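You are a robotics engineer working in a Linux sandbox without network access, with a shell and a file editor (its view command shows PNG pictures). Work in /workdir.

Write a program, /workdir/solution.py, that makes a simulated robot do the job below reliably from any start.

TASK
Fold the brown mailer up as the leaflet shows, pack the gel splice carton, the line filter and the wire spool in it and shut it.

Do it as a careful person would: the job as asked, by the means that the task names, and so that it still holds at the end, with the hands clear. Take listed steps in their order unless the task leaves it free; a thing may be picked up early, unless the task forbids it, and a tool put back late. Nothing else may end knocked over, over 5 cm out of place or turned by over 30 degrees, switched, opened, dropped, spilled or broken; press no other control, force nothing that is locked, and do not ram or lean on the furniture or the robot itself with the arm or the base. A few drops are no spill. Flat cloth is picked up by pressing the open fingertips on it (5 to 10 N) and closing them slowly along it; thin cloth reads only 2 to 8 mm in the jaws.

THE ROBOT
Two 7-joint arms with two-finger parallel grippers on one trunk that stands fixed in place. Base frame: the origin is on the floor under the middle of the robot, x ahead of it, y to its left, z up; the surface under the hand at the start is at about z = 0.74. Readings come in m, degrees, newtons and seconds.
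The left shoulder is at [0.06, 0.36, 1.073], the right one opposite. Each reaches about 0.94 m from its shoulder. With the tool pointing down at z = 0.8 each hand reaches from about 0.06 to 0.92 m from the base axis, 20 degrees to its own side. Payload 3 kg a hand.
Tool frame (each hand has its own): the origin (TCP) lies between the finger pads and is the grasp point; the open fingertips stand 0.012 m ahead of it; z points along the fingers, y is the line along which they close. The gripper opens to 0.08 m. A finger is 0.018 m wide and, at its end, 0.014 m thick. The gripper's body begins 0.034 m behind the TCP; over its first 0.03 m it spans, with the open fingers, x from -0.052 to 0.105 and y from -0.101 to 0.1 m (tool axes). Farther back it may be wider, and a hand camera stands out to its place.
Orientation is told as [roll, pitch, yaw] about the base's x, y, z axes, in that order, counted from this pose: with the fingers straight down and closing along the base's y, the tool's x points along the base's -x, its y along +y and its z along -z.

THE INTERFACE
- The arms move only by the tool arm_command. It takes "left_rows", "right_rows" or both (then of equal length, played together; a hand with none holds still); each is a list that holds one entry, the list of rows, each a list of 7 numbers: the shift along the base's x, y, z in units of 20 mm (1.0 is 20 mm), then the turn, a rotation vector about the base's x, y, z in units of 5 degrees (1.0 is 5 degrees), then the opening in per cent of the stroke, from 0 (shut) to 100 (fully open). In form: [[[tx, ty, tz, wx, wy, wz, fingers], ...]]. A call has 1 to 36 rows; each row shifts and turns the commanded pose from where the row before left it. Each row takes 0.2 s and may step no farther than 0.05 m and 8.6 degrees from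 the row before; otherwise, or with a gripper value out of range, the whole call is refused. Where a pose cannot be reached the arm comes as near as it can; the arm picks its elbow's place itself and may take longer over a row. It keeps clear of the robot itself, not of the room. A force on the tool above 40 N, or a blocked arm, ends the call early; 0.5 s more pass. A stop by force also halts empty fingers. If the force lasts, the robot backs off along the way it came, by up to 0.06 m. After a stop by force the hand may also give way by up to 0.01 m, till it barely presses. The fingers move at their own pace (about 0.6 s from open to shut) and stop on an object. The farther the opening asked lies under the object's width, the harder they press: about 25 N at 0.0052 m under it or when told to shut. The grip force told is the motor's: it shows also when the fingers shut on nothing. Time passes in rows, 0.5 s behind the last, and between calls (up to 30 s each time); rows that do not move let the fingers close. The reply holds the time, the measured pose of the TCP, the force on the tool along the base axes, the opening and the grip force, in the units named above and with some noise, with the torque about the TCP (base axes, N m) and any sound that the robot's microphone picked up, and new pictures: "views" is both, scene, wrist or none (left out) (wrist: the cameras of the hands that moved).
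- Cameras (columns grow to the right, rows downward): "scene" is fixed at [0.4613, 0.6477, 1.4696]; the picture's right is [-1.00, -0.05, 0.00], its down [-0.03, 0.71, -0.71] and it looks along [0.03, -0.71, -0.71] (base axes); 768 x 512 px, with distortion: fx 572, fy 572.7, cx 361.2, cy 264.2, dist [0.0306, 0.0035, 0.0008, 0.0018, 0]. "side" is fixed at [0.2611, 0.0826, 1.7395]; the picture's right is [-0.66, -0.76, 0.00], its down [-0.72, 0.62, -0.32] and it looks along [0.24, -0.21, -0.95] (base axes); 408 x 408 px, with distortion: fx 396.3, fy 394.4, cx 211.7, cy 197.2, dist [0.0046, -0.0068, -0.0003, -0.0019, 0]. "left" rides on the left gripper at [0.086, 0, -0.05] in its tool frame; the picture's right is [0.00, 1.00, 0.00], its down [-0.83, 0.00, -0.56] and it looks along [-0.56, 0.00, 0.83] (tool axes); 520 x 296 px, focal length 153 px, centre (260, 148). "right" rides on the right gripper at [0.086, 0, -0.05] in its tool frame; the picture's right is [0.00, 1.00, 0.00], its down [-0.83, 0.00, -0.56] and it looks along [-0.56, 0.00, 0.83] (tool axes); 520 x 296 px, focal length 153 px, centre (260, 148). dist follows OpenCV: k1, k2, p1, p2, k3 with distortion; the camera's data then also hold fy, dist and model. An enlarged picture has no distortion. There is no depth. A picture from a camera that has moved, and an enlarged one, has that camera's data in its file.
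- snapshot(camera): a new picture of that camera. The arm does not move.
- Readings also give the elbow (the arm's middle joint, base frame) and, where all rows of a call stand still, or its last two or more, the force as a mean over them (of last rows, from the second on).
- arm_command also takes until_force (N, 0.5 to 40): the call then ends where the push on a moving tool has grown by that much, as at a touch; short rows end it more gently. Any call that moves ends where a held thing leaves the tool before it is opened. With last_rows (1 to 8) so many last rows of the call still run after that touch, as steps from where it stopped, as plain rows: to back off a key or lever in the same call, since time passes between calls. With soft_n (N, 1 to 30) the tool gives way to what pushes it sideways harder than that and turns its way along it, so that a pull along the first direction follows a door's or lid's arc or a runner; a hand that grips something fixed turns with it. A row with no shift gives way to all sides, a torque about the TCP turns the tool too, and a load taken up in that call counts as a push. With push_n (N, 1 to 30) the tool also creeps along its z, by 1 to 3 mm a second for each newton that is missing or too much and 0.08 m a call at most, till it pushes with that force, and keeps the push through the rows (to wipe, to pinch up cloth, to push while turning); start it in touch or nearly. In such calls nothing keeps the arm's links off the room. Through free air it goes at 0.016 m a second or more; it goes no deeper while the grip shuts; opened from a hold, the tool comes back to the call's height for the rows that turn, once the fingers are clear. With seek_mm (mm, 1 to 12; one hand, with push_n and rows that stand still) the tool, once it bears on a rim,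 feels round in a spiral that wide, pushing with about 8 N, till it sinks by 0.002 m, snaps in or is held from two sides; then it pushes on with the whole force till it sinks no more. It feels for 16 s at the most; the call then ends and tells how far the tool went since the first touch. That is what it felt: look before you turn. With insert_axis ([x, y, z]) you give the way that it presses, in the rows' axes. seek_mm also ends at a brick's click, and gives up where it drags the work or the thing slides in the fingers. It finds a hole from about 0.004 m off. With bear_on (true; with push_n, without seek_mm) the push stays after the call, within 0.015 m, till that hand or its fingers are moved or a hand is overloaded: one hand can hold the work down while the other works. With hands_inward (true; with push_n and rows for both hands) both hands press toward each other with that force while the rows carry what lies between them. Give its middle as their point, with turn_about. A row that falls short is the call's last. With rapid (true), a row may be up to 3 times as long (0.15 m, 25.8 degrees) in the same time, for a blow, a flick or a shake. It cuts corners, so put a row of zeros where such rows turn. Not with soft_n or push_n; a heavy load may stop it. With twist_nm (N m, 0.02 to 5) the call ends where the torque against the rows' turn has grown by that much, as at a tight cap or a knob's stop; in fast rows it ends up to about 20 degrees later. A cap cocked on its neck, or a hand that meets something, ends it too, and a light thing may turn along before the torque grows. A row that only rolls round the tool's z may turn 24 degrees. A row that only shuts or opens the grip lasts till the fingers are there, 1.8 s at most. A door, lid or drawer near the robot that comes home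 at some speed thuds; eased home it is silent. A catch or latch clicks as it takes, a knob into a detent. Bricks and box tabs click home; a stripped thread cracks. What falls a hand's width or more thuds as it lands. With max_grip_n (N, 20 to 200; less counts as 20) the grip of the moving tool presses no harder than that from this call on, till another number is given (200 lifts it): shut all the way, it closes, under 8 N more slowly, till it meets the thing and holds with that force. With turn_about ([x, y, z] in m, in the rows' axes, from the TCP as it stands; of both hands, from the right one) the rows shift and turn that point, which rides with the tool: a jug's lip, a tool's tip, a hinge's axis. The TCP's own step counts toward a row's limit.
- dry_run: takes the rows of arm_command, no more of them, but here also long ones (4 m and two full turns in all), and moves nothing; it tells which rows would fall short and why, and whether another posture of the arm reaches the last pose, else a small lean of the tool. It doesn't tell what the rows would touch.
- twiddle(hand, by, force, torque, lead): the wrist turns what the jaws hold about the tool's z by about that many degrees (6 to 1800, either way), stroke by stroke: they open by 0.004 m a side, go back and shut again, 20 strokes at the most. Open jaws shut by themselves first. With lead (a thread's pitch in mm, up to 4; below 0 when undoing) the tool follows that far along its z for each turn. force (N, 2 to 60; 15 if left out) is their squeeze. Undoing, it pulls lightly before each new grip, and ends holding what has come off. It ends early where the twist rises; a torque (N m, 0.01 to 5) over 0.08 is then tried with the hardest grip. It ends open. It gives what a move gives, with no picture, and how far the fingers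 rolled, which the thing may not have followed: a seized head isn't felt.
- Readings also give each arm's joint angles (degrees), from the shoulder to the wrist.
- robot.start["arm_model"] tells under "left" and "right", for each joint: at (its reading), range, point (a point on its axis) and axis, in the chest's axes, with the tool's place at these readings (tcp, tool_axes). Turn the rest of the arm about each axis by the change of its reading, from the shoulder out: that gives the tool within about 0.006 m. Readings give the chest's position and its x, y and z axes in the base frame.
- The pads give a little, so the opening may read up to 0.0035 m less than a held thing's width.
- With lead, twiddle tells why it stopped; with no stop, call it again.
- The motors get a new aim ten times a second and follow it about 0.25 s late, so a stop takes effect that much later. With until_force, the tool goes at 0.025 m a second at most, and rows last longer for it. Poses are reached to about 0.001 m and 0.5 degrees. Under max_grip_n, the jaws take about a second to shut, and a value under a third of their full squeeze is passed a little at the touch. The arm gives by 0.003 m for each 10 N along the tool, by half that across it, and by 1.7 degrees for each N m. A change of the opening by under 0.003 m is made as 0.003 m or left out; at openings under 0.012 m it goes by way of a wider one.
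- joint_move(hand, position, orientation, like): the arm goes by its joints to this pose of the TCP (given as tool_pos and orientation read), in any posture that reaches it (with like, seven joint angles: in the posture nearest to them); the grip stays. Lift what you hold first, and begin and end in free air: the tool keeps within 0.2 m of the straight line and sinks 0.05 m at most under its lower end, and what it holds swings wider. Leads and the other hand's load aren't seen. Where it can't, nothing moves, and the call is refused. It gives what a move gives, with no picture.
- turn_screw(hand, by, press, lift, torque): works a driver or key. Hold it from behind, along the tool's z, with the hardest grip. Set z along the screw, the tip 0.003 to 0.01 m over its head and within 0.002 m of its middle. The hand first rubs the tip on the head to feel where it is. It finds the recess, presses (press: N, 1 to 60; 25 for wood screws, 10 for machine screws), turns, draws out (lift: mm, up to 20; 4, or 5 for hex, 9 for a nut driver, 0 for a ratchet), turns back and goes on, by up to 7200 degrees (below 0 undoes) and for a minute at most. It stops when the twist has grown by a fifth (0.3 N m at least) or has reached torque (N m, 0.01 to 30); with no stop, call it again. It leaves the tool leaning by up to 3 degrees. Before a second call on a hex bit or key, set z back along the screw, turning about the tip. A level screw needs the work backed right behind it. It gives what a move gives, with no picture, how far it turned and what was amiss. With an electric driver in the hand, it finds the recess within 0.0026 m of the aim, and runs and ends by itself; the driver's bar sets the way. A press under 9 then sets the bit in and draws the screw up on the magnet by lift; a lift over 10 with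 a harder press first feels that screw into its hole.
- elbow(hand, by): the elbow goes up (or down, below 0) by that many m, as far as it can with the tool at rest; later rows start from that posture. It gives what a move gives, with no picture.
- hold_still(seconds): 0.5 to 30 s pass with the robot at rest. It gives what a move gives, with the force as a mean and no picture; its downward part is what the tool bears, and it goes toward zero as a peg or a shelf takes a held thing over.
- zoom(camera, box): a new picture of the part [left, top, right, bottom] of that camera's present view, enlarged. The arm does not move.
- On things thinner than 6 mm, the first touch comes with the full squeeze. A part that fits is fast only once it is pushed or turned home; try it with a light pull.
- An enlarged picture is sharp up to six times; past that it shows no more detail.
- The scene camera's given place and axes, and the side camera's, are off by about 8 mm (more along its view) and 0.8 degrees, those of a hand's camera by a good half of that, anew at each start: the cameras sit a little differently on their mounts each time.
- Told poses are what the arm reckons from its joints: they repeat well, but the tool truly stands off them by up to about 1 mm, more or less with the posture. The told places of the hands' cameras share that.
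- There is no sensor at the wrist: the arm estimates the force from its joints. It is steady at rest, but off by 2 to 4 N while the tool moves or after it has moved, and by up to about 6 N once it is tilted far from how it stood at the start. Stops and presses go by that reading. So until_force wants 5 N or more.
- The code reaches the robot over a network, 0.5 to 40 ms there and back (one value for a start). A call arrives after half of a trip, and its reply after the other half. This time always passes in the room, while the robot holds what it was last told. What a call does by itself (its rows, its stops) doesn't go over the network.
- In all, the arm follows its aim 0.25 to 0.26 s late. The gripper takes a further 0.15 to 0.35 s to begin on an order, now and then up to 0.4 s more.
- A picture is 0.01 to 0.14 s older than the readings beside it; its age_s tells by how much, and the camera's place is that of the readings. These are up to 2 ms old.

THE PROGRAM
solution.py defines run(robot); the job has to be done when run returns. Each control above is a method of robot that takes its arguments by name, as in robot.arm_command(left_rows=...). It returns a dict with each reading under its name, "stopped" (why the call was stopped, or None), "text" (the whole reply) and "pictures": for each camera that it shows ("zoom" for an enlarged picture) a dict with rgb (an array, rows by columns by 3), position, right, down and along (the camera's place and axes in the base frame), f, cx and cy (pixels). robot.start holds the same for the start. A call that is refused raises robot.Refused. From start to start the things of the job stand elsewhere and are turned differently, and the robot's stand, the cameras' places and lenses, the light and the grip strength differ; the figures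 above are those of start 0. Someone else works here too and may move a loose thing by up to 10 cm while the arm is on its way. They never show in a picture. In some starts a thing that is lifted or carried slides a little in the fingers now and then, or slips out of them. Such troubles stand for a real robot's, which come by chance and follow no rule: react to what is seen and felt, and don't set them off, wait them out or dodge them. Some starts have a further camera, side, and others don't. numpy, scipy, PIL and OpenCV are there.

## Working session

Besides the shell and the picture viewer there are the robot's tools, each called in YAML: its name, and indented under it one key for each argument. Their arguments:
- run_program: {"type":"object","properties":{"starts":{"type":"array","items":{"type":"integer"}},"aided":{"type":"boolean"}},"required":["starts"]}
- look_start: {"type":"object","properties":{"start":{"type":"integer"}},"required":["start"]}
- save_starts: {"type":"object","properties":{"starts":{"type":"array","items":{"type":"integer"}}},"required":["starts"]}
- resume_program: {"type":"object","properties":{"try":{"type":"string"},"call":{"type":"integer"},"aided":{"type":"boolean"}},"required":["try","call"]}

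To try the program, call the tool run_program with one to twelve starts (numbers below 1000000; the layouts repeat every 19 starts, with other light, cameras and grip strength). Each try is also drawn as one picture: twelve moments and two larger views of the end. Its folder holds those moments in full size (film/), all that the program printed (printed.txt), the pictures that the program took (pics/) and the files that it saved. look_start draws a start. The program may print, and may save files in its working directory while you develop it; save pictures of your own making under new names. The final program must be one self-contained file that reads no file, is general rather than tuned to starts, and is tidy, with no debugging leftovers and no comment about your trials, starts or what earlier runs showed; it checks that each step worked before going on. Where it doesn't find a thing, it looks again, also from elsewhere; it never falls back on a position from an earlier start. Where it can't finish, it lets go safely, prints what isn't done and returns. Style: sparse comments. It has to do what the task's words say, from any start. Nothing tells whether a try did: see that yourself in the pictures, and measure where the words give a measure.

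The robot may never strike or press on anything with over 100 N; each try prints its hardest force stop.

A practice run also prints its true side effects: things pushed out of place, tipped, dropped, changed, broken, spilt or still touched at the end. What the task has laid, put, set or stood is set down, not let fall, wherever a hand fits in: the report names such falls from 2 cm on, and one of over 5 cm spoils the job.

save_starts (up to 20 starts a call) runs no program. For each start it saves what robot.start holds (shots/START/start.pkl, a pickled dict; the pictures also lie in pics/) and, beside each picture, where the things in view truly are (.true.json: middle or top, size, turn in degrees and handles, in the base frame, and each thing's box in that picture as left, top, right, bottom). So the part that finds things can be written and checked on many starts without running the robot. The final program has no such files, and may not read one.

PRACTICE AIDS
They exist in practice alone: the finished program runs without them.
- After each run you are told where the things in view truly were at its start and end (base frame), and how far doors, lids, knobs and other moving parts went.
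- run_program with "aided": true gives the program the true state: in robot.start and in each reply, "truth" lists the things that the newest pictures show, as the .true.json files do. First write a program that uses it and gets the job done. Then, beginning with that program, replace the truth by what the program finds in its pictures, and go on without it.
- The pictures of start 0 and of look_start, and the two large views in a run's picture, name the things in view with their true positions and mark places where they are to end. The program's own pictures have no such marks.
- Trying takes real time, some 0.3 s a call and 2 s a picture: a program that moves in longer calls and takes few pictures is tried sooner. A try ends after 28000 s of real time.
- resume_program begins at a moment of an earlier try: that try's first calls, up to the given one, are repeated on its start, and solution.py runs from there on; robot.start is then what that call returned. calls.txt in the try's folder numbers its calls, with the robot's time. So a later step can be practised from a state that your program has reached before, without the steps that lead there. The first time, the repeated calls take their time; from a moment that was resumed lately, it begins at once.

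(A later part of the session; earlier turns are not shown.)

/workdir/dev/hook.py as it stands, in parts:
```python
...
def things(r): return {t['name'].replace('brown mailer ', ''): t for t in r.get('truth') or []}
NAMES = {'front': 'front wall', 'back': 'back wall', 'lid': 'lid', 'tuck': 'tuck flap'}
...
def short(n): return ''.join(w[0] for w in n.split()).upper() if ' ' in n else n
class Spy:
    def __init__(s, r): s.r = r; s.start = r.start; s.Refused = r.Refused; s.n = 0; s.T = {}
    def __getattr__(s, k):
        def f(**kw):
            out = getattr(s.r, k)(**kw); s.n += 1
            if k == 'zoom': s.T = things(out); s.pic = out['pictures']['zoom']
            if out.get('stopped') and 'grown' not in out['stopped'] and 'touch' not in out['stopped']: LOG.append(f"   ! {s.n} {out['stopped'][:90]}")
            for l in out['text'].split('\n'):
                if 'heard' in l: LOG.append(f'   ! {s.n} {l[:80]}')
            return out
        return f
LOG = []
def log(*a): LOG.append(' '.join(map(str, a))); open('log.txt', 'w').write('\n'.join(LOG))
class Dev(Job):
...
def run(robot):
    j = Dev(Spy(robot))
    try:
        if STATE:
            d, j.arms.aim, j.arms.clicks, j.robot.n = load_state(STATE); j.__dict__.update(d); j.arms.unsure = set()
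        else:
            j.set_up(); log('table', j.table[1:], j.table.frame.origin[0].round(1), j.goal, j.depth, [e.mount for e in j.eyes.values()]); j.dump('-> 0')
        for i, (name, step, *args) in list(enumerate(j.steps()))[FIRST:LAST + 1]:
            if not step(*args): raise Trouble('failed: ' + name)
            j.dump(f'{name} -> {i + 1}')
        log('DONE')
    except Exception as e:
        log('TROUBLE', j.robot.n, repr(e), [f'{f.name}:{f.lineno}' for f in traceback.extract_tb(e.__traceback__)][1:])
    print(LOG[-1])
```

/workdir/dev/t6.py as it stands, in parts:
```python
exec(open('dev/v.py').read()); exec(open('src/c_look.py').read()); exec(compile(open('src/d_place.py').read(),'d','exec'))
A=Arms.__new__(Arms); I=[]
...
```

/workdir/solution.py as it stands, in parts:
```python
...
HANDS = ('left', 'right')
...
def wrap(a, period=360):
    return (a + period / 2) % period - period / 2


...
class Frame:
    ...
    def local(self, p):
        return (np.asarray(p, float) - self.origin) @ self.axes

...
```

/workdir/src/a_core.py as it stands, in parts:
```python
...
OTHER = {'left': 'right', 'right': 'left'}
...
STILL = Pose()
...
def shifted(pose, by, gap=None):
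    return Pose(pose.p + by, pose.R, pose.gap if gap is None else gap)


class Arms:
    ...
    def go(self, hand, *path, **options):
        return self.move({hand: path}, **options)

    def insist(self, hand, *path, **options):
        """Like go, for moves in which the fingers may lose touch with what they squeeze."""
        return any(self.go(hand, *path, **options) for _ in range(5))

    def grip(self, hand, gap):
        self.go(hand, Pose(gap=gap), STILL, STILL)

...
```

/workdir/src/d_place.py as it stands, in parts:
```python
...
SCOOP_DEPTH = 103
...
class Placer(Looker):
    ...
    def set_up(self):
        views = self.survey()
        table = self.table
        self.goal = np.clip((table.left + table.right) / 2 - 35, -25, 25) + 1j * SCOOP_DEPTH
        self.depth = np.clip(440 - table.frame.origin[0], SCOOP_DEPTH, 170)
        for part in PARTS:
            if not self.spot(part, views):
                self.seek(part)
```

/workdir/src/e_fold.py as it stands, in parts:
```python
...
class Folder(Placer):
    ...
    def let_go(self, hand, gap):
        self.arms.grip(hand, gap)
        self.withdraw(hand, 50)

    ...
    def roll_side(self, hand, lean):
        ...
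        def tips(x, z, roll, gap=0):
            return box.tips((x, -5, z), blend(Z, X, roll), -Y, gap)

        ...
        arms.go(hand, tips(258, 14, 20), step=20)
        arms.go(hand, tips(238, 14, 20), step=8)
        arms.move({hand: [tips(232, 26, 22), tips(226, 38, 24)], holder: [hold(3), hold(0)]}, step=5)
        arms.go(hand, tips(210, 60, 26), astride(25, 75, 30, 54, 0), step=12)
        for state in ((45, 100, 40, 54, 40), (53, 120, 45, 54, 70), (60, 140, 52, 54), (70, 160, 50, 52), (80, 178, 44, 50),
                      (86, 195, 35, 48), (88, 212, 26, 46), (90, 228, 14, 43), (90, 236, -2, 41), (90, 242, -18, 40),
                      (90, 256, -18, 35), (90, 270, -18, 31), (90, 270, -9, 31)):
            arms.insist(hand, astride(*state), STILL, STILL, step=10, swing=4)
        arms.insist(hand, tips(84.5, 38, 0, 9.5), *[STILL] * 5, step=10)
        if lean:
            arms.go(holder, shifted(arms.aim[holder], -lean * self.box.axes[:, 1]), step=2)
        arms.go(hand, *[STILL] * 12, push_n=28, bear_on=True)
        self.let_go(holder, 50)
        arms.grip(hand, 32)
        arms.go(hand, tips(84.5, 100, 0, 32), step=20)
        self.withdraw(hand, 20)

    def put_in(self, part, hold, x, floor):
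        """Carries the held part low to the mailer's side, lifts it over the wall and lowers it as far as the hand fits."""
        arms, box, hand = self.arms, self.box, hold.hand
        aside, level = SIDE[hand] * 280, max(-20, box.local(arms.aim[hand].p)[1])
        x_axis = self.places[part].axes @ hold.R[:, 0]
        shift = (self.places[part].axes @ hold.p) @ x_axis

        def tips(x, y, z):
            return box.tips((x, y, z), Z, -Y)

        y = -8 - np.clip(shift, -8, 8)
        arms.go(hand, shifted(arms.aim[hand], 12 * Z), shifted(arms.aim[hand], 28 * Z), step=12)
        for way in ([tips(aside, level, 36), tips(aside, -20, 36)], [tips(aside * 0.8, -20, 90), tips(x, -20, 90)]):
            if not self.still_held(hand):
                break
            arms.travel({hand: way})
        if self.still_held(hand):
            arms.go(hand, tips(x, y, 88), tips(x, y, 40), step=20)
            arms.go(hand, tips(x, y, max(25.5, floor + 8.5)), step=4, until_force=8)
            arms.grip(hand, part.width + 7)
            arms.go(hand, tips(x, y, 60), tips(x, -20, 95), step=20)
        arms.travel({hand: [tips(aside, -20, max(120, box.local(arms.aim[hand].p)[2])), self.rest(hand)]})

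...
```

View /workdir/runs/053_start4/film/10_269s.png

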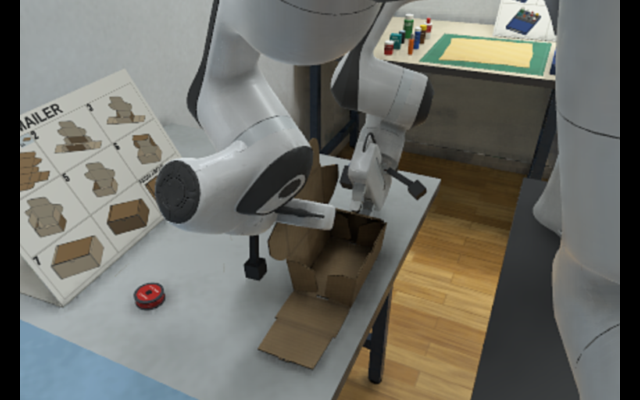

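```bash
cd /workdir; grep -n "def roll_side" -A52 runs/045_start4/solution.py; grep -n "def raise_back_wall" -A28 runs/045_start4/solution.py; for r in 031 032 033 034 035 036; do echo $r; grep -h -i "click" runs/${r}_start4/printed.txt | head -3; done
```

```text
377:    def roll_side(self, hand, lean):
378-        arms, box, holder = self.arms, self.box.side(hand), OTHER[hand]
379-        held = arms.aim[holder]
380-
381-        def hold(tilt):
382-            lifted = self.tilted(hand, tilt)
383-            return Pose(lifted.point(self.box.local(held.p)), lifted.axes @ self.box.axes.T @ held.R)
384-
385-        def tips(x, z, roll, gap=0):
386-            return box.tips((x, -5, z), blend(Z, X, roll), -Y, gap)
387-
388-        def astride(outer, inner, roll, reach, gap):
389-            """One finger bears on the inner wall, reach from its hinge; the angles are from the table."""
390-            hinge = SIDE_HINGE + 66.9 * blend(X, Z, outer) + 6.9 * blend(X, Z, (outer + inner) / 2)
391-            across, face = blend(X, -Z, roll), blend(X, Z, inner - 90)
392-            pad = hinge + reach * blend(X, Z, inner) + 1.5 * face + 14 * across * (across @ face > 0)
393-            if gap is None:
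394-                outside = blend(X, Z, outer - 90)
395-                top = SIDE_HINGE + 68.4 * blend(X, Z, outer) + 1.5 * outside
396-                gap = max((outside @ (top - pad)) / (outside @ across), (top - pad) @ across)
397-            return tips(*(pad + gap / 2 * across)[::2], roll, gap)
398-
399-        arms.travel({hand: [tips(262, 110, 20)]})
400-        arms.go(holder, hold(3), hold(6), step=5, swing=2)
401-        arms.go(hand, tips(258, 14, 20), step=20)
402-        self.show('down', hand)
403-        arms.go(hand, tips(238, 14, 20), step=8)
404-        arms.move({hand: [tips(232, 26, 22), tips(226, 38, 24)], holder: [hold(3), hold(0)]}, step=5)
405-        self.show('under', hand)
406-        arms.go(hand, tips(210, 60, 26), astride(25, 75, 30, 54, 0), step=12)
407-        for state in ((45, 100, 40, 54, 40), (53, 120, 45, 54, 70), (60, 140, 52, 54, None), (70, 160, 50, 52, None),
408-                      (80, 178, 44, 50, None), (86, 195, 35, 48, None), (88, 212, 26, 46, None), (90, 228, 14, 43, None),
409-                      (90, 236, -2, 41, None), (90, 242, -18, 40, None), (90, 256, -18, 35, None), (90, 270, -18, 31, None),
410-                      (90, 270, -9, 31, None)):
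411-            while not arms.go(hand, astride(*state), STILL, STILL, step=10, swing=4):
412-                pass
413-            if state[1] in (228, 242, 256, 270):
414-                self.show(str(state[:2]), hand)
415-        while not arms.go(hand, tips(84.5, 38, 0, 9.5), *[STILL] * 5, step=10):
416-            pass
417-        self.show('squeezed', hand)
418-        if lean:
419-            arms.go(holder, shifted(arms.aim[holder], -lean * self.box.axes[:, 1]), step=2)
420-        self.show('upright', holder)
421-        arms.go(hand, *[STILL] * 12, push_n=28, bear_on=True)
422-        self.show('pushed', hand)
423-        arms.grip(holder, 50)
424-        self.withdraw(holder, 50)
425-        arms.grip(hand, 32)
426-        arms.go(hand, tips(84.5, 100, 0, 32), step=20)
427-        self.show('free', hand)
428-
429-    def pack_item(self, hand, item, x, floor):
336:    def raise_back_wall(self):
337-        arms = self.arms
338-
339-        def front(tilt):
340-            return self.on_front_wall(self.tilted('left', tilt), 'right', 86, lean=0)
341-
342-        def lid(tilt, wall, gap=None):
343-            return self.on_lid_corner(self.tilted('left', tilt), 'left', wall, -4 * wall / 89, gap)
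344-
345-        grasp = lid(35, 0, 80)
346-        arms.travel({'left': [shifted(backed(grasp, 50), 60 * Z)]})
347-        arms.go('right', *[front(t) for t in steps(0, 35, 4)], step=8, swing=4)
348-        arms.go('left', backed(grasp, 50), step=25)
349-        self.show('tilted', 'left')
350-        arms.go('left', grasp, step=15)
351-        arms.grip('left', 0)
352-        self.show('lid held', 'left')
353-        way = [(35 * (1 - t), 46 * t) for t in steps(0, 1, 0.1)] + [(0, w) for w in steps(46, 89, 4)]
354-        arms.move({'right': [front(t) for t, w in way[:10]], 'left': [lid(t, w) for t, w in way[:10]]}, step=12, swing=5)
355-        self.show('half', 'left')
356-        arms.move({'right': [front(t) for t, w in way[10:]], 'left': [lid(t, w) for t, w in way[10:]]}, step=12, swing=5)
357-        self.show('up', 'left')
358-        self.bear_down('left')
359-        self.let_go('right')
360-
361-    def bear_down(self, hand, force=15):
362-        arms = self.arms
363-        for _ in range(8):
364-            missing = force - arms.force(hand)[2]
031
032
033
034
035
036
TROUBLE no click ['stages:454']
```

```bash
cd /workdir; python3 - <<'E'
s=open('dev/hook.py').read()
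s=s.replace("""            return out
        return f
""","""            if TRACE and k == 'arm_command' and TRACE[0] <= s.n <= TRACE[1]: s.trace(out, kw)
            return out
        return f
    def trace(s, out, kw):
        T = {}
        for c in TRACE[2].split(): T.update(things(s.r.snapshot(camera=c)))
        m = T.get('brown mailer'); b = s.job.box; e = ''
        if m: e = 'box %s %.1f t%.0f' % (b.local(np.array(m['centre']) * 1000), wrap(m['yaw'] - b.yaw), m.get('tilt', 0))
        f = ' '.join('%s=%.0f' % (short(n), T[t]['now']) for n, t in NAMES.items() if abs(T.get(t, {}).get('now', 0)) > 2)
        h = ' '.join('%s%s w%.1f F%s' % (h[0], b.local(np.array(out[h + '_tool_pos']) * 1000), out[h + '_width'] * 1000, (np.array(out[h + '_contact_force']) @ b.axes).round()) for h in HANDS)
        log('    .%d' % s.n, h, e, f)
""")
s=s.replace("    j = Dev(Spy(robot))\n","    j = Dev(Spy(robot)); j.robot.job = j\n")
open('dev/hook.py','w').write(s)
m=open('dev/mk').read()
m=m.replace('echo "STATE=$S")','echo "STATE=$S"; echo "TRACE=${TRACE:-None}")')
open('dev/mk','w').write(m)
E
TRACE="(140,160,'right')" dev/mk 4 4 53 134 4; tail -c 300 solution.py
```

```text
])), (('V', 'right'), ('T', 'Pose', [('A', [436.74729813675367, -105.2138130315621, 1040.0]), ('A', [[0.006075242615250942, -0.9999815455432994, 0.0], [-0.9999815455432994, -0.006075242615250942, 0.0], [0.0, 0.0, -0.9999999999999999]]), ('V', 36)]))]), ('V', 0), ('V', 134)])
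TRACE=(140,160,'right')
```

resume_program:
  try: "053_start4"
  call: 134
  aided: true

```text
start 4: the program ran to its end; ended at 309 s after 55 calls; force stops 0; side effects: none; picture: runs/054_start4/film.png
truly, at the start (base frame, m): brown mailer middle [0.464, 0.012, 0.741], turned -88.0 degrees; gel splice carton middle [0.421, -0.313, 0.748], turned -17.0 degrees; brown mailer inside top [0.468, 0.012, 0.743], turned -88.0 degrees; line filter middle [0.62, -0.296, 0.749], turned -141.0 degrees; wire spool middle [0.692, 0.205, 0.748], turned -13.0 degrees; brown mailer left lid wing middle [0.629, 0.118, 0.741], turned to 0.0 degrees (shut 90.0, open 0.0); brown mailer left back ear middle [0.544, 0.122, 0.741], turned to 0.0 degrees (shut 90.0, open 0.0); brown mailer right inner wall middle [0.469, -0.183, 0.741], turned to -0.0 degrees (shut 90.0, open 0.0); brown mailer left inner wall middle [0.458, 0.207, 0.741], turned to -0.0 degrees (shut 90.0, open 0.0); brown mailer left wall top middle [0.459, 0.171, 0.741], turned to -0.0 degrees (shut 90.0, open 0.0); brown mailer lid middle [0.632, 0.017, 0.741], turned to -0.0 degrees (shut 90.0, open 0.0); leaflet middle [0.918, 0.078, 0.873], turned -87.0 degrees; brown mailer left outer wall middle [0.46, 0.134, 0.741], turned to -0.0 degrees (shut 90.0, open 0.0); brown mailer tuck flap middle [0.712, 0.019, 0.741], turned to -0.0 degrees (shut 90.0, open 0.0); brown mailer right wall top middle [0.468, -0.147, 0.741], turned to -0.0 degrees (shut 90.0, open 0.0); splice tray middle [0.685, 0.475, 0.745], turned -1.0 degrees
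truly, at the end (base frame, m): brown mailer middle [0.426, -0.004, 0.741], turned -88.0 degrees; gel splice carton middle [0.517, -0.367, 0.748], turned 0.0 degrees; brown mailer inside top [0.43, -0.004, 0.743], turned -88.0 degrees; line filter middle [0.62, -0.296, 0.749], turned -141.0 degrees; wire spool middle [0.692, 0.205, 0.748], turned -13.0 degrees; brown mailer tuck flap middle [0.489, -0.001, 0.938], turned to -0.0 degrees (shut 90.0, open 0.0); brown mailer right lid wing middle [0.484, -0.103, 0.858], turned to 8.4 degrees (shut 90.0, open 0.0); brown mailer lid middle [0.484, -0.002, 0.858], turned to -0.9 degrees (shut 90.0, open 0.0); brown mailer right wall top middle [0.429, -0.089, 0.808], turned to 91.6 degrees (shut 90.0, open 0.0); brown mailer left lid wing middle [0.48, 0.1, 0.858], turned to 0.5 degrees (shut 90.0, open 0.0); brown mailer right inner wall middle [0.429, -0.085, 0.776], turned to 87.8 degrees (shut 90.0, open 0.0); brown mailer right outer wall middle [0.429, -0.092, 0.775], turned to 89.6 degrees (shut 90.0, open 0.0); brown mailer left inner wall middle [0.419, 0.191, 0.744], turned to 1.1 degrees (shut 90.0, open 0.0); brown mailer right back ear middle [0.46, -0.088, 0.775], turned to 89.4 degrees (shut 90.0, open 0.0); brown mailer right front ear middle [0.4, -0.09, 0.774], turned to 89.4 degrees (shut 90.0, open 0.0); brown mailer left wall top middle [0.42, 0.155, 0.742], turned to 1.0 degrees (shut 90.0, open 0.0)
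truly, parts that move: brown mailer left lid wing turns from 90 (shut) to 0 (open) degrees: 0 at the start, 0 to 1.4 on the way, 0.5 at the end; brown mailer left back ear turns from 90 (shut) to 0 (open) degrees: 0 at the start, 0 to 155.2 on the way, 90.1 at the end; brown mailer right inner wall turns from 90 (shut) to 0 (open) degrees: -0 at the start, -0 to 116 on the way, 87.8 at the end; brown mailer left inner wall turns from 90 (shut) to 0 (open) degrees: -0 at the start, -0 to 1.3 on the way, 1.1 at the end; brown mailer left wall top turns from 90 (shut) to 0 (open) degrees: -0 at the start, -0 to 5.4 on the way, 1 at the end; brown mailer lid turns from 90 (shut) to 0 (open) degrees: -0 at the start, -0.9 to 7.5 on the way, -0.9 at the end; brown mailer left outer wall turns from 90 (shut) to 0 (open) degrees: -0 at the start, -0 to 6.2 on the way, 0.5 at the end; brown mailer tuck flap turns from 90 (shut) to 0 (open) degrees: -0 at the start, -0 to -0 on the way, -0 at the end
DONE
```

```bash
cd /workdir; dev/lg
```

```text
runs/054_start4
    .140 l[-70.   69.5 157.1] w2.6 F[ 1.  3. 13.] r[187.6  -6.4  90.2] w0.0 F[ 4. -1. -2.] box [ 0.6 -0.6  1. ] -0.8 t0 back=79 lid=7 LBE=90 RFE=93 RBE=88 RW=10 RO=36 RT=17 RI=12
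    .141 l[-70.   69.5 157.1] w2.6 F[ 1.  2. 14.] r[163.9  -5.9  96.4] w39.8 F[ 3. -2. -2.] box [ 0.6 -0.6  2. ] -0.8 t0 back=79 lid=7 LBE=90 RFE=93 RBE=88 RW=10 RO=62 RT=12 RI=7
    .142 l[-70.   69.5 157.1] w2.6 F[ 1.  2. 13.] r[147.3  -6.   83.5] w70.0 F[ 4. -2. -0.] box [ 0.6 -0.6  1. ] 0.2 t0 back=79 lid=7 LBE=90 RFE=93 RBE=88 RW=10 RO=77 RT=11 RI=6
    .143 l[-70.   69.4 157. ] w2.6 F[ 1.  2. 14.] r[110.   -6.3  84.4] w63.8 F[ 4. -2. -0.] box [ 0.6 -1.6  1. ] -0.8 t0 front=84 lid=7 LBE=90 RFE=93 RBE=92 RW=10 RO=91 RT=14 RI=8
    .144 l[-70.1  69.4 157. ] w2.6 F[ 1.  2. 14.] r[92.1 -6.2 72.2] w68.0 F[ 5. -2.  1.] box [ 0.6 -1.6  1. ] -0.8 t0 front=84 back=79 lid=7 RFE=106 RBE=98 RW=10 RO=92 RT=39 RI=14
    .145 l[-70.1  69.4 157. ] w2.6 F[ 1.  3. 14.] r[79.4 -6.1 61.6] w68.0 F[ 4. -1.  1.] box [ 0.6 -1.6  1. ] -0.8 t0 front=84 back=79 lid=7 RFE=104 RBE=98 RW=10 RO=92 RT=69 RI=12
    .146 l[-70.1  69.3 157. ] w2.6 F[ 1.  2. 14.] r[74.1 -6.1 54.2] w62.3 F[ 3. -3.  1.] box [ 0.6 -1.6  1. ] -0.8 t0 front=84 back=79 lid=7 RFE=94 RBE=98 RW=10 RO=91 RT=77 RI=26
    .147 l[-70.4  69.2 157. ] w2.6 F[ 1.  2. 15.] r[73.7 -6.3 49. ] w51.3 F[ 0. -1.  2.] box [ 0.6 -1.6  1. ] -0.8 t0 front=84 back=79 lid=7 RFE=94 RBE=96 RW=10 RO=90 RT=77 RI=45
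    .148 l[-70.6  69.3 157. ] w2.6 F[-0.  2. 14.] r[75.  -5.7 46.7] w37.2 F[ 2. -0. -0.] box [-0.4 -2.5  2. ] -0.8 t0 front=84 back=79 lid=7 RFE=94 RBE=92 RW=10 RO=89 RT=75 RI=65
    .149 l[-70.7  69.2 157. ] w2.6 F[-0.  2. 14.] r[74.6 -6.4 49.5] w32.6 F[ 1. -2. -0.] box [-0.4 -2.5  2. ] -0.8 t0 front=84 back=79 lid=7 RFE=91 RBE=90 RW=10 RO=89 RT=75 RI=73
    .150 l[-70.5  69.1 157. ] w2.6 F[-0.  1. 14.] r[76.8 -6.2 52.7] w37.6 F[-1. -1.  1.] box [ 0.6 -2.6  2. ] 0.2 t0 front=84 back=79 lid=7 RFE=90 RBE=89 RW=10 RO=89 RT=73 RI=80
    .151 l[-69.5  68.7 157. ] w2.6 F[ 2.  2. 14.] r[81.2 -6.1 51.3] w27.9 F[-3. -0.  0.] box [ 1.6 -2.6  2. ] 0.2 t1 front=84 back=79 lid=7 RFE=90 RBE=89 RW=10 RO=89 RT=72 RI=91
    .152 l[-69.3  68.7 157. ] w2.6 F[ 2.  1. 14.] r[85.3 -6.3 51.7] w19.6 F[-4. -0. -0.] box [ 2.6 -2.6  3. ] 0.2 t1 front=84 back=79 lid=8 RFE=89 RBE=90 RW=10 RO=90 RT=70 RI=104
    .153 l[-69.   68.4 157. ] w2.6 F[ 3.  1. 14.] r[86.3 -6.6 50. ] w15.0 F[-1. -1.  2.] box [ 2.6 -2.6  2. ] 0.2 t0 front=84 back=79 lid=7 RFE=89 RBE=90 RW=10 RO=90 RT=68 RI=107
   ! 154 stopped in row 5 (right hand): the held thing left the tool; the commanded pose is now the
    .154 l[-69.8  68.2 157.1] w2.6 F[ 0. -0.  2.] r[87.  -6.7 49.6] w9.5 F[ 1. -1.  0.] box [ 1.6 -2.6  2. ] 0.2 t0 front=84 back=79 lid=6 RFE=90 RBE=90 RW=10 RO=90 RT=66 RI=113
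    .155 l[-71.   69.2 157.4] w2.6 F[-1.  0.  0.] r[85.2 -5.5 49.9] w9.0 F[ 3. -3. -2.] box [ 0.6 -1.6  2. ] 0.2 t0 front=84 back=80 lid=6 RFE=90 RBE=90 RW=10 RO=90 RT=64 RI=116
    .156 l[-71.8  56.7 158.4] w2.6 F[-4.  4.  2.] r[85.7 -6.4 49.6] w9.5 F[ 5. -4. -2.] box [ 0.5 -3.6  2. ] 1.2 t0 front=84 back=84 lid=2 RFE=90 RBE=90 RW=10 RO=90 RT=64 RI=116
   ! 157 heard: click
    .157 l[-71.4  55.7 158.3] w2.6 F[-4.  2.  2.] r[84.7 -3.7 35.7] w10.1 F[ 9. -7. 29.] box [ 0.5 -3.6  2. ] 0.2 t0 front=87 back=87 RFE=90 RBE=90 RW=9 RO=90 RT=91 RI=88
    .158 l[-71.6  55.7 157.9] w49.5 F[ 2.  0. -1.] r[84.4 -3.6 35.7] w10.1 F[ 8. -6. 29.] box [-0.5 -3.5  1. ] 0.2 t0 front=87 back=87 RFE=90 RBE=90 RW=9 RO=90 RT=91 RI=88
    .159 l[-110.1   57.6  185.5] w49.5 F[ 1. -0. -1.] r[84.2 -3.5 35.7] w10.1 F[ 8. -6. 29.] box [-0.5 -3.5  1. ] 0.2 t0 front=87 back=87 RFE=90 RBE=90 RW=9 RO=90 RT=91 RI=88
    .160 l[-310.4  -10.   243.8] w49.5 F[ 1. -1.  0.] r[83.8 -3.4 35.7] w10.1 F[ 7. -6. 29.] box [-0.5 -3.5  1. ] 0.2 t0 front=88 back=87 LFE=92 LBE=90 RFE=90 RBE=90 RW=9 RO=90 RT=92 RI=88
  167 seen [ 4.2 90.2] 2.0 a0.86 m568 err [-0.3  0.7] 0.3 front=89 RBE=84/89 RFE=93/89 LBE=92 LFE=93 back=87 lid=-0/-1 
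## 168 lock the right side -> 5 t309
DONE
```

```bash
cd /workdir; cat dev/layouts.py | head -30; python3 dev/layouts.py | head -30; cat dev/v.py | head -30
```

```text
import json,glob,numpy as np,pickle
def layout(i):
    T={}
    for f in glob.glob(f'/workdir/shots/{i}/pics/*.true.json'):
        d=json.load(open(f))
        for t in (d if isinstance(d,list) else d['things']): T[t['name']]=t
    return T
if __name__=='__main__':
  for i in range(19):
    T=layout(i); m=T.get('brown mailer'); s=pickle.load(open(f'/workdir/shots/{i}/start.pkl','rb'))
    o=f"{i:2d} {'S' if 'side' in s['pictures'] else ' '} M {np.round(np.array(m['centre'][:2])*1000)} {m['yaw']:5.0f}"
    for n in('gel splice carton','line filter','wire spool','leaflet'):
        t=T.get(n); o+=f" {n.split()[-1][:4]} "+(f"{t['centre'][0]*1000:4.0f},{t['centre'][1]*1000:4.0f},{t['yaw']:4.0f}" if t else '      -       ')
    print(o,[f"{n[:12]}@{t['centre'][0]*1000:.0f},{t['centre'][1]*1000:.0f}" for n,t in T.items() if not n.startswith('brown') and n not in('gel splice carton','line filter','wire spool','leaflet') and 'centre' in t and t['centre'][1]<0.45][:3])
 0 S M [452.  21.]  -118 cart  517,-306, -95 filt  484,-231, 176 spoo  643, 288, 145 leaf       -        []
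 1 S M [363.  25.]  -101 cart  444,-267, 155 filt  573,-212, 142 spoo  490, 294, -80 leaf       -        []
 2 S M [677.  -7.]    77 cart  495,-335,-173 filt  489,-259,  50 spoo  593, 190,  37 leaf       -        []
 3 S M [496. -47.]   129 cart  542,-302, -42 filt  393,-323, 117 spoo  645, 257,-103 leaf       -        []
 4 S M [464.  12.]   -88 cart  421,-313, -17 filt  620,-296,-141 spoo  692, 205, -13 leaf  918,  78, -87 []
 5 S M [467.  -9.]   -51 cart  449,-290,-176 filt  585,-267, -26 spoo  791, 243,  53 leaf       -        []
 6 S M [552.  57.]   109 cart  379,-243,-127 filt  649,-231,  94 spoo  682, 260, -74 leaf       -        []
 7 S M [491. 126.]   -83 cart  481,-224,   7 filt  631, -98,  33 spoo  671, 369,-129 leaf       -        []
 8 S M [446.  49.]   -92 cart  581,-149,-104 filt  361,-244,  73 spoo  724, 237,-102 leaf       -        []
 9 S M [379. -17.]   -76 cart  587,-202, 178 filt  429,-332,-144 spoo  601, 184, -34 leaf  821, -32, -87 []
10 S M [421.  92.]   -62 cart  367,-145,  25 filt  559,-144,  36 spoo  703, 313,   7 leaf       -        []
11 S M [ 380. -103.]   -72 cart  611,-259, -18 filt  416,-400, -45 spoo  492, 223, 154 leaf       -        []
12 S M [554.  42.]   148 cart  696,-290,  11 filt  555,-294,  88 spoo  606, 260, -86 leaf       -        []
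13 S M [418.  14.]  -123 cart  407,-345,  72 filt  496,-265,  28 spoo  519, 321, 153 leaf  804, -35, -82 []
14 S M [374.  -9.]  -117 cart  594,-246,-158 filt  365,-260,  -3 spoo  487, 262, -69 leaf  789,  82, -85 []
15 S M [395.  77.]  -111 cart  376,-209,-162 filt  497,-186, 131 spoo  569, 371,  -2 leaf       -        []
16 S M [371. 151.]   -97 cart  404,-166, 101 filt  595, -56, 125 spoo  582, 331,-114 leaf       -        []
17 S M [420.   2.]   -65 cart  418,-287, -90 filt  346,-206, -74 spoo  622, 276,  34 leaf       -        []
18 S M [384. 106.]   -97 cart  369,-262,-102 filt  594,-185,  12 spoo  503, 354, 136 leaf       -        []
import pickle,sys,time,glob
exec(open('src/a_core.py').read()); exec(compile(open('src/b_vision.py').read(),'b_vision','exec'))
np.set_printoptions(precision=1,suppress=True,linewidth=170)
sys.path.insert(0,'dev'); from layouts import layout
def draw(view,box,folds,s=2):
    im=cv2.resize((view.rgb*(0.6+0.4*view.clear[...,None]))[...,::-1].astype('u1'),None,fx=s,fy=s,interpolation=cv2.INTER_CUBIC); m=view.match_outline(box,folds,5)
    sc=np.linalg.norm(m.normals,axis=1)[:,None]**2
    for uv,n,o,f in zip(m.uv,m.normals/sc,m.offset,m.found):
        p=(uv-o*n+.5)*s-.5; cv2.circle(im,tuple(int(round(a*8)) for a in p),8,(0,255,0) if f and abs(o)<1 else (0,255,255) if f and abs(o)<2.5 else (0,0,255),-1,shift=3)
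    return cv2.rotate(im,cv2.ROTATE_180)
```

```bash
cd /workdir; python3 - <<'E'
s=open('src/e_fold.py').read()
old=s[s.index("        arms.insist(hand, tips(84.5, 38, 0, 9.5)"):s.index("        self.let_go(holder, 50)\n        arms.grip(hand, 32)")]
s=s.replace(old,"""        self.seat(hand, tips(84.5, 38, 0, 9.5), lean, clicks)
""")
s=s.replace("        held = arms.aim[holder]\n","        held, clicks = arms.aim[holder], arms.clicks\n")
s=s.replace("    def put_in(self","""    def seat(self, hand, clamp, lean, clicks):
        \"\"\"Clamps the rolled side and pushes it down till its tab clicks; leaning the lid forward lowers the ear in its way.\"\"\"
        arms, holder = self.arms, OTHER[hand]
        arms.insist(hand, clamp, *[STILL] * 5, step=10)
        for by in (lean, 4, 4, 4):
            arms.go(holder, shifted(arms.aim[holder], -by * self.box.axes[:, 1]), step=2)
            arms.go(hand, *[STILL] * 12, push_n=28, bear_on=True)
            if arms.clicks > clicks:
                return
            arms.insist(hand, shifted(arms.aim[hand], 5 * Z), step=3)

    def put_in(self""")
open('src/e_fold.py','w').write(s)
s=open('src/d_place.py').read()
s=s.replace("np.clip(440 - table.frame.origin[0], SCOOP_DEPTH, 170)","np.clip(440 - table.frame.origin[0], 78, 170)")
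open('src/d_place.py','w').write(s)
s=open('dev/hook.py').read()
s=s.replace("if TRACE and k == 'arm_command' and TRACE[0] <= s.n <= TRACE[1]: s.trace(out, kw)","if k == 'arm_command' and s.cams: s.trace(out, kw)")
s=s.replace("for c in TRACE[2].split():","for c in s.cams.split():")
s=s.replace("s.n = 0; s.T = {}","s.n = 0; s.T = {}; s.cams = None")
s=s.replace("T.update(things(s.r.snapshot(camera=c)))","T.update(things(s.r.snapshot(camera=c))); s.n += 1")
s=s.replace("j.robot.job = j\n","""j.robot.job = j
    def traced(f, cams):
        def g(*a, **k):
            old = j.robot.cams; j.robot.cams = cams.replace('H', str(a[0]) if a else '').replace('O', OTHER.get(a[0], '') if a and isinstance(a[0], str) else '')
            try: return f(*a, **k)
            finally: j.robot.cams = old
        return g
    for name, cams in (TRACE or {}).items(): setattr(j, name, traced(getattr(j, name), cams))
""")
s=s.replace("def log(*a): LOG.append(' '.join(map(str, a)));","def log(*a): LOG.append(' '.join(' '.join(map(str, a)).replace('[ ', '[').replace('array', '').split()));")
open('dev/hook.py','w').write(s)
E
TRACE="{'seat':'H'}" dev/mk 0 11
```

```text
(no output)
```

run_program:
  starts: [0,1,2,3,5,7,8,9,11,14]
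  aided: true

```text
start 0: the program ran to its end; ended at 75 s after 60 calls; force stops 1, the hardest at 40 N; side effects: none; picture: runs/055_start0/film.png
truly, at the start (base frame, m): brown mailer middle [0.452, 0.021, 0.741], turned -118.0 degrees; gel splice carton middle [0.517, -0.306, 0.748], turned -95.0 degrees; brown mailer inside top [0.455, 0.02, 0.743], turned -118.0 degrees; line filter middle [0.484, -0.231, 0.749], turned 176.0 degrees; wire spool middle [0.643, 0.288, 0.748], turned 145.0 degrees; brown mailer left inner wall middle [0.544, 0.193, 0.741], turned to -0.0 degrees (shut 90.0, open 0.0); brown mailer left wall top middle [0.527, 0.161, 0.741], turned to -0.0 degrees (shut 90.0, open 0.0); brown mailer left outer wall middle [0.509, 0.129, 0.741], turned to -0.0 degrees (shut 90.0, open 0.0); brown mailer left back ear middle [0.576, 0.077, 0.741], turned to 0.0 degrees (shut 90.0, open 0.0); brown mailer right lid wing middle [0.552, -0.147, 0.741], turned to 0.0 degrees (shut 90.0, open 0.0); brown mailer left lid wing middle [0.648, 0.032, 0.741], turned to 0.0 degrees (shut 90.0, open 0.0); brown mailer left front ear middle [0.429, 0.156, 0.741], turned to -0.0 degrees (shut 90.0, open 0.0); brown mailer tuck flap middle [0.671, -0.096, 0.741], turned to -0.0 degrees (shut 90.0, open 0.0); brown mailer right back ear middle [0.475, -0.113, 0.741], turned to 0.0 degrees (shut 90.0, open 0.0); brown mailer lid middle [0.6, -0.058, 0.741], turned to -0.0 degrees (shut 90.0, open 0.0); brown mailer back wall middle [0.527, -0.019, 0.741], turned to -0.0 degrees (shut 90.0, open 0.0)
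truly, at the end (base frame, m): brown mailer middle [0.452, 0.021, 0.741], turned -118.0 degrees; gel splice carton middle [0.555, -0.339, 0.748], turned -179.0 degrees; brown mailer inside top [0.455, 0.02, 0.743], turned -118.0 degrees; line filter middle [0.666, -0.279, 0.749], turned 180.0 degrees; wire spool middle [0.643, 0.288, 0.748], turned 145.0 degrees; brown mailer left inner wall middle [0.544, 0.193, 0.741], turned to -0.0 degrees (shut 90.0, open 0.0); brown mailer left wall top middle [0.527, 0.161, 0.741], turned to -0.0 degrees (shut 90.0, open 0.0); brown mailer left back ear middle [0.576, 0.077, 0.741], turned to 0.0 degrees (shut 90.0, open 0.0); brown mailer left outer wall middle [0.509, 0.129, 0.741], turned to -0.0 degrees (shut 90.0, open 0.0); brown mailer left lid wing middle [0.648, 0.032, 0.741], turned to 0.0 degrees (shut 90.0, open 0.0); brown mailer left front ear middle [0.429, 0.156, 0.741], turned to -0.0 degrees (shut 90.0, open 0.0); brown mailer back wall middle [0.527, -0.019, 0.741], turned to -0.0 degrees (shut 90.0, open 0.0); brown mailer lid middle [0.6, -0.058, 0.741], turned to -0.0 degrees (shut 90.0, open 0.0); brown mailer front wall middle [0.377, 0.061, 0.741], turned to 0.0 degrees (shut 90.0, open 0.0); brown mailer tuck flap middle [0.671, -0.096, 0.741], turned to -0.0 degrees (shut 90.0, open 0.0); brown mailer right inner wall middle [0.36, -0.15, 0.741], turned to -0.0 degrees (shut 90.0, open 0.0)
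truly, parts that move: brown mailer left inner wall turns from 90 (shut) to 0 (open) degrees: -0 at the start, -0 to -0 on the way, -0 at the end; brown mailer left wall top turns from 90 (shut) to 0 (open) degrees: -0 at the start, -0 to -0 on the way, -0 at the end; brown mailer left outer wall turns from 90 (shut) to 0 (open) degrees: -0 at the start, -0 to -0 on the way, -0 at the end; brown mailer left back ear turns from 90 (shut) to 0 (open) degrees: 0 at the start, 0 to 0 on the way, 0 at the end; brown mailer right lid wing turns from 90 (shut) to 0 (open) degrees: 0 at the start, 0 to 0 on the way, 0 at the end; brown mailer left lid wing turns from 90 (shut) to 0 (open) degrees: 0 at the start, 0 to 0 on the way, 0 at the end; brown mailer left front ear turns from 90 (shut) to 0 (open) degrees: -0 at the start, -0 to -0 on the way, -0 at the end; brown mailer tuck flap turns from 90 (shut) to 0 (open) degrees: -0 at the start, -0 to -0 on the way, -0 at the end
TROUBLE 60 Trouble('a hand ran into something: stopped in row 4 (left hand): the force on the tool passed its limit at 40 N (th') ['front:1260', 'place_blank:942', 'push:1360', 'push:954', 'go:174', 'move:169']

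start 1: the program ran to its end; ended at 456 s after 294 calls; force stops 0; side effects: none; picture: runs/055_start1/film.png
truly, at the start (base frame, m): brown mailer middle [0.363, 0.025, 0.741], turned -101.0 degrees; gel splice carton middle [0.444, -0.267, 0.748], turned 155.0 degrees; brown mailer inside top [0.367, 0.024, 0.743], turned -101.0 degrees; line filter middle [0.573, -0.212, 0.749], turned 142.0 degrees; wire spool middle [0.49, 0.294, 0.748], turned -80.0 degrees; brown mailer left lid wing middle [0.547, 0.093, 0.741], turned to 0.0 degrees (shut 90.0, open 0.0); brown mailer left back ear middle [0.466, 0.115, 0.741], turned to 0.0 degrees (shut 90.0, open 0.0); brown mailer right lid wing middle [0.509, -0.107, 0.741], turned to 0.0 degrees (shut 90.0, open 0.0); brown mailer left inner wall middle [0.4, 0.216, 0.741], turned to -0.0 degrees (shut 90.0, open 0.0); brown mailer left wall top middle [0.393, 0.181, 0.741], turned to -0.0 degrees (shut 90.0, open 0.0); brown mailer left outer wall middle [0.386, 0.145, 0.741], turned to -0.0 degrees (shut 90.0, open 0.0); brown mailer lid middle [0.529, -0.007, 0.741], turned to -0.0 degrees (shut 90.0, open 0.0); brown mailer right back ear middle [0.425, -0.097, 0.741], turned to 0.0 degrees (shut 90.0, open 0.0); brown mailer back wall middle [0.447, 0.009, 0.741], turned to -0.0 degrees (shut 90.0, open 0.0); brown mailer tuck flap middle [0.607, -0.022, 0.741], turned to -0.0 degrees (shut 90.0, open 0.0); brown mailer right inner wall middle [0.326, -0.166, 0.741], turned to -0.0 degrees (shut 90.0, open 0.0)
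truly, at the end (base frame, m): brown mailer middle [0.394, -0.004, 0.741], turned -89.0 degrees; gel splice carton middle [0.388, -0.025, 0.751], turned -179.0 degrees; brown mailer inside top [0.398, -0.004, 0.743], turned -89.0 degrees; line filter middle [0.573, -0.212, 0.749], turned 142.0 degrees; wire spool middle [0.49, 0.294, 0.748], turned -80.0 degrees; brown mailer right lid wing middle [0.447, -0.104, 0.858], turned to 6.5 degrees (shut 90.0, open 0.0); brown mailer right back ear middle [0.425, -0.088, 0.774], turned to 89.4 degrees (shut 90.0, open 0.0); brown mailer right wall top middle [0.396, -0.089, 0.808], turned to 91.2 degrees (shut 90.0, open 0.0); brown mailer right outer wall middle [0.396, -0.092, 0.775], turned to 89.6 degrees (shut 90.0, open 0.0); brown mailer right inner wall middle [0.396, -0.085, 0.776], turned to 88.2 degrees (shut 90.0, open 0.0); brown mailer right front ear middle [0.367, -0.089, 0.774], turned to 89.4 degrees (shut 90.0, open 0.0); brown mailer back wall middle [0.446, -0.003, 0.775], turned to 89.2 degrees (shut 90.0, open 0.0); brown mailer lid middle [0.449, -0.003, 0.858], turned to -1.1 degrees (shut 90.0, open 0.0); brown mailer left lid wing middle [0.447, 0.099, 0.858], turned to 0.2 degrees (shut 90.0, open 0.0); leaflet middle [0.829, -0.098, 0.873], turned -82.0 degrees; brown mailer tuck flap middle [0.451, -0.003, 0.938], turned to -0.0 degrees (shut 90.0, open 0.0)
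truly, parts that move: brown mailer left lid wing turns from 90 (shut) to 0 (open) degrees: 0 at the start, -0.7 to 1.3 on the way, 0.2 at the end; brown mailer left back ear turns from 90 (shut) to 0 (open) degrees: 0 at the start, 0 to 153.1 on the way, 89.4 at the end; brown mailer right lid wing turns from 90 (shut) to 0 (open) degrees: 0 at the start, 0 to 10.2 on the way, 6.5 at the end; brown mailer left inner wall turns from 90 (shut) to 0 (open) degrees: -0 at the start, -0 to 110.5 on the way, 86.2 at the end; brown mailer left wall top turns from 90 (shut) to 0 (open) degrees: -0 at the start, -0 to 99.5 on the way, 93.2 at the end; brown mailer left outer wall turns from 90 (shut) to 0 (open) degrees: -0 at the start, -0 to 90.4 on the way, 89.6 at the end; brown mailer lid turns from 90 (shut) to 0 (open) degrees: -0 at the start, -1.2 to 7.5 on the way, -1.1 at the end; brown mailer right back ear turns from 90 (shut) to 0 (open) degrees: 0 at the start, 0 to 151.8 on the way, 89.4 at the end
TROUBLE 294 Trouble('the line filter cannot be gripped') ['pack:1297', 'take:881']

start 2: the program ran to its end; ended at 531 s after 296 calls; force stops 0; side effects: none; picture: runs/055_start2/film.png
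truly, at the start (base frame, m): brown mailer middle [0.677, -0.007, 0.741], turned 77.0 degrees; gel splice carton middle [0.495, -0.335, 0.748], turned -173.0 degrees; brown mailer inside top [0.673, -0.006, 0.743], turned 77.0 degrees; line filter middle [0.489, -0.259, 0.749], turned 50.0 degrees; wire spool middle [0.593, 0.19, 0.748], turned 37.0 degrees; brown mailer left inner wall middle [0.634, -0.197, 0.741], turned to -0.0 degrees (shut 90.0, open 0.0); brown mailer left wall top middle [0.642, -0.162, 0.741], turned to -0.0 degrees (shut 90.0, open 0.0); brown mailer left outer wall middle [0.65, -0.126, 0.741], turned to -0.0 degrees (shut 90.0, open 0.0); brown mailer right lid wing middle [0.535, 0.129, 0.741], turned to 0.0 degrees (shut 90.0, open 0.0); brown mailer left back ear middle [0.572, -0.094, 0.741], turned to 0.0 degrees (shut 90.0, open 0.0); brown mailer left front ear middle [0.735, -0.13, 0.741], turned to -0.0 degrees (shut 90.0, open 0.0); brown mailer right back ear middle [0.619, 0.116, 0.741], turned to 0.0 degrees (shut 90.0, open 0.0); brown mailer tuck flap middle [0.435, 0.047, 0.741], turned to -0.0 degrees (shut 90.0, open 0.0); brown mailer lid middle [0.513, 0.03, 0.741], turned to -0.0 degrees (shut 90.0, open 0.0); brown mailer left lid wing middle [0.491, -0.069, 0.741], turned to 0.0 degrees (shut 90.0, open 0.0); brown mailer back wall middle [0.594, 0.012, 0.741], turned to -0.0 degrees (shut 90.0, open 0.0)
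truly, at the end (base frame, m): brown mailer middle [0.395, 0.0, 0.781], turned -87.0 degrees; gel splice carton middle [0.648, -0.367, 0.748], turned 179.0 degrees; brown mailer inside top [0.398, 0.0, 0.779], turned -87.0 degrees; line filter middle [0.767, -0.328, 0.749], turned 0.0 degrees; wire spool middle [0.757, 0.313, 0.748], turned 37.0 degrees; brown mailer right inner wall middle [0.453, -0.096, 0.826], turned to 64.5 degrees (shut 90.0, open 0.0); brown mailer left inner wall middle [0.388, 0.195, 0.784], turned to 1.0 degrees (shut 90.0, open 0.0); brown mailer right wall top middle [0.444, -0.127, 0.817], turned to 44.9 degrees (shut 90.0, open 0.0); brown mailer right front ear middle [0.404, -0.085, 0.827], turned to 88.9 degrees (shut 90.0, open 0.0); brown mailer front wall middle [0.384, -0.001, 0.844], turned to 84.4 degrees (shut 90.0, open 0.0); brown mailer left wall top middle [0.388, 0.159, 0.782], turned to 1.0 degrees (shut 90.0, open 0.0); brown mailer right outer wall middle [0.42, -0.108, 0.798], turned to 51.7 degrees (shut 90.0, open 0.0); brown mailer left front ear middle [0.396, 0.084, 0.828], turned to 92.8 degrees (shut 90.0, open 0.0); brown mailer left outer wall middle [0.389, 0.122, 0.782], turned to 1.2 degrees (shut 90.0, open 0.0); brown mailer right back ear middle [0.464, -0.086, 0.764], turned to 79.9 degrees (shut 90.0, open 0.0); brown mailer right lid wing middle [0.549, -0.094, 0.744], turned to 6.6 degrees (shut 90.0, open 0.0)
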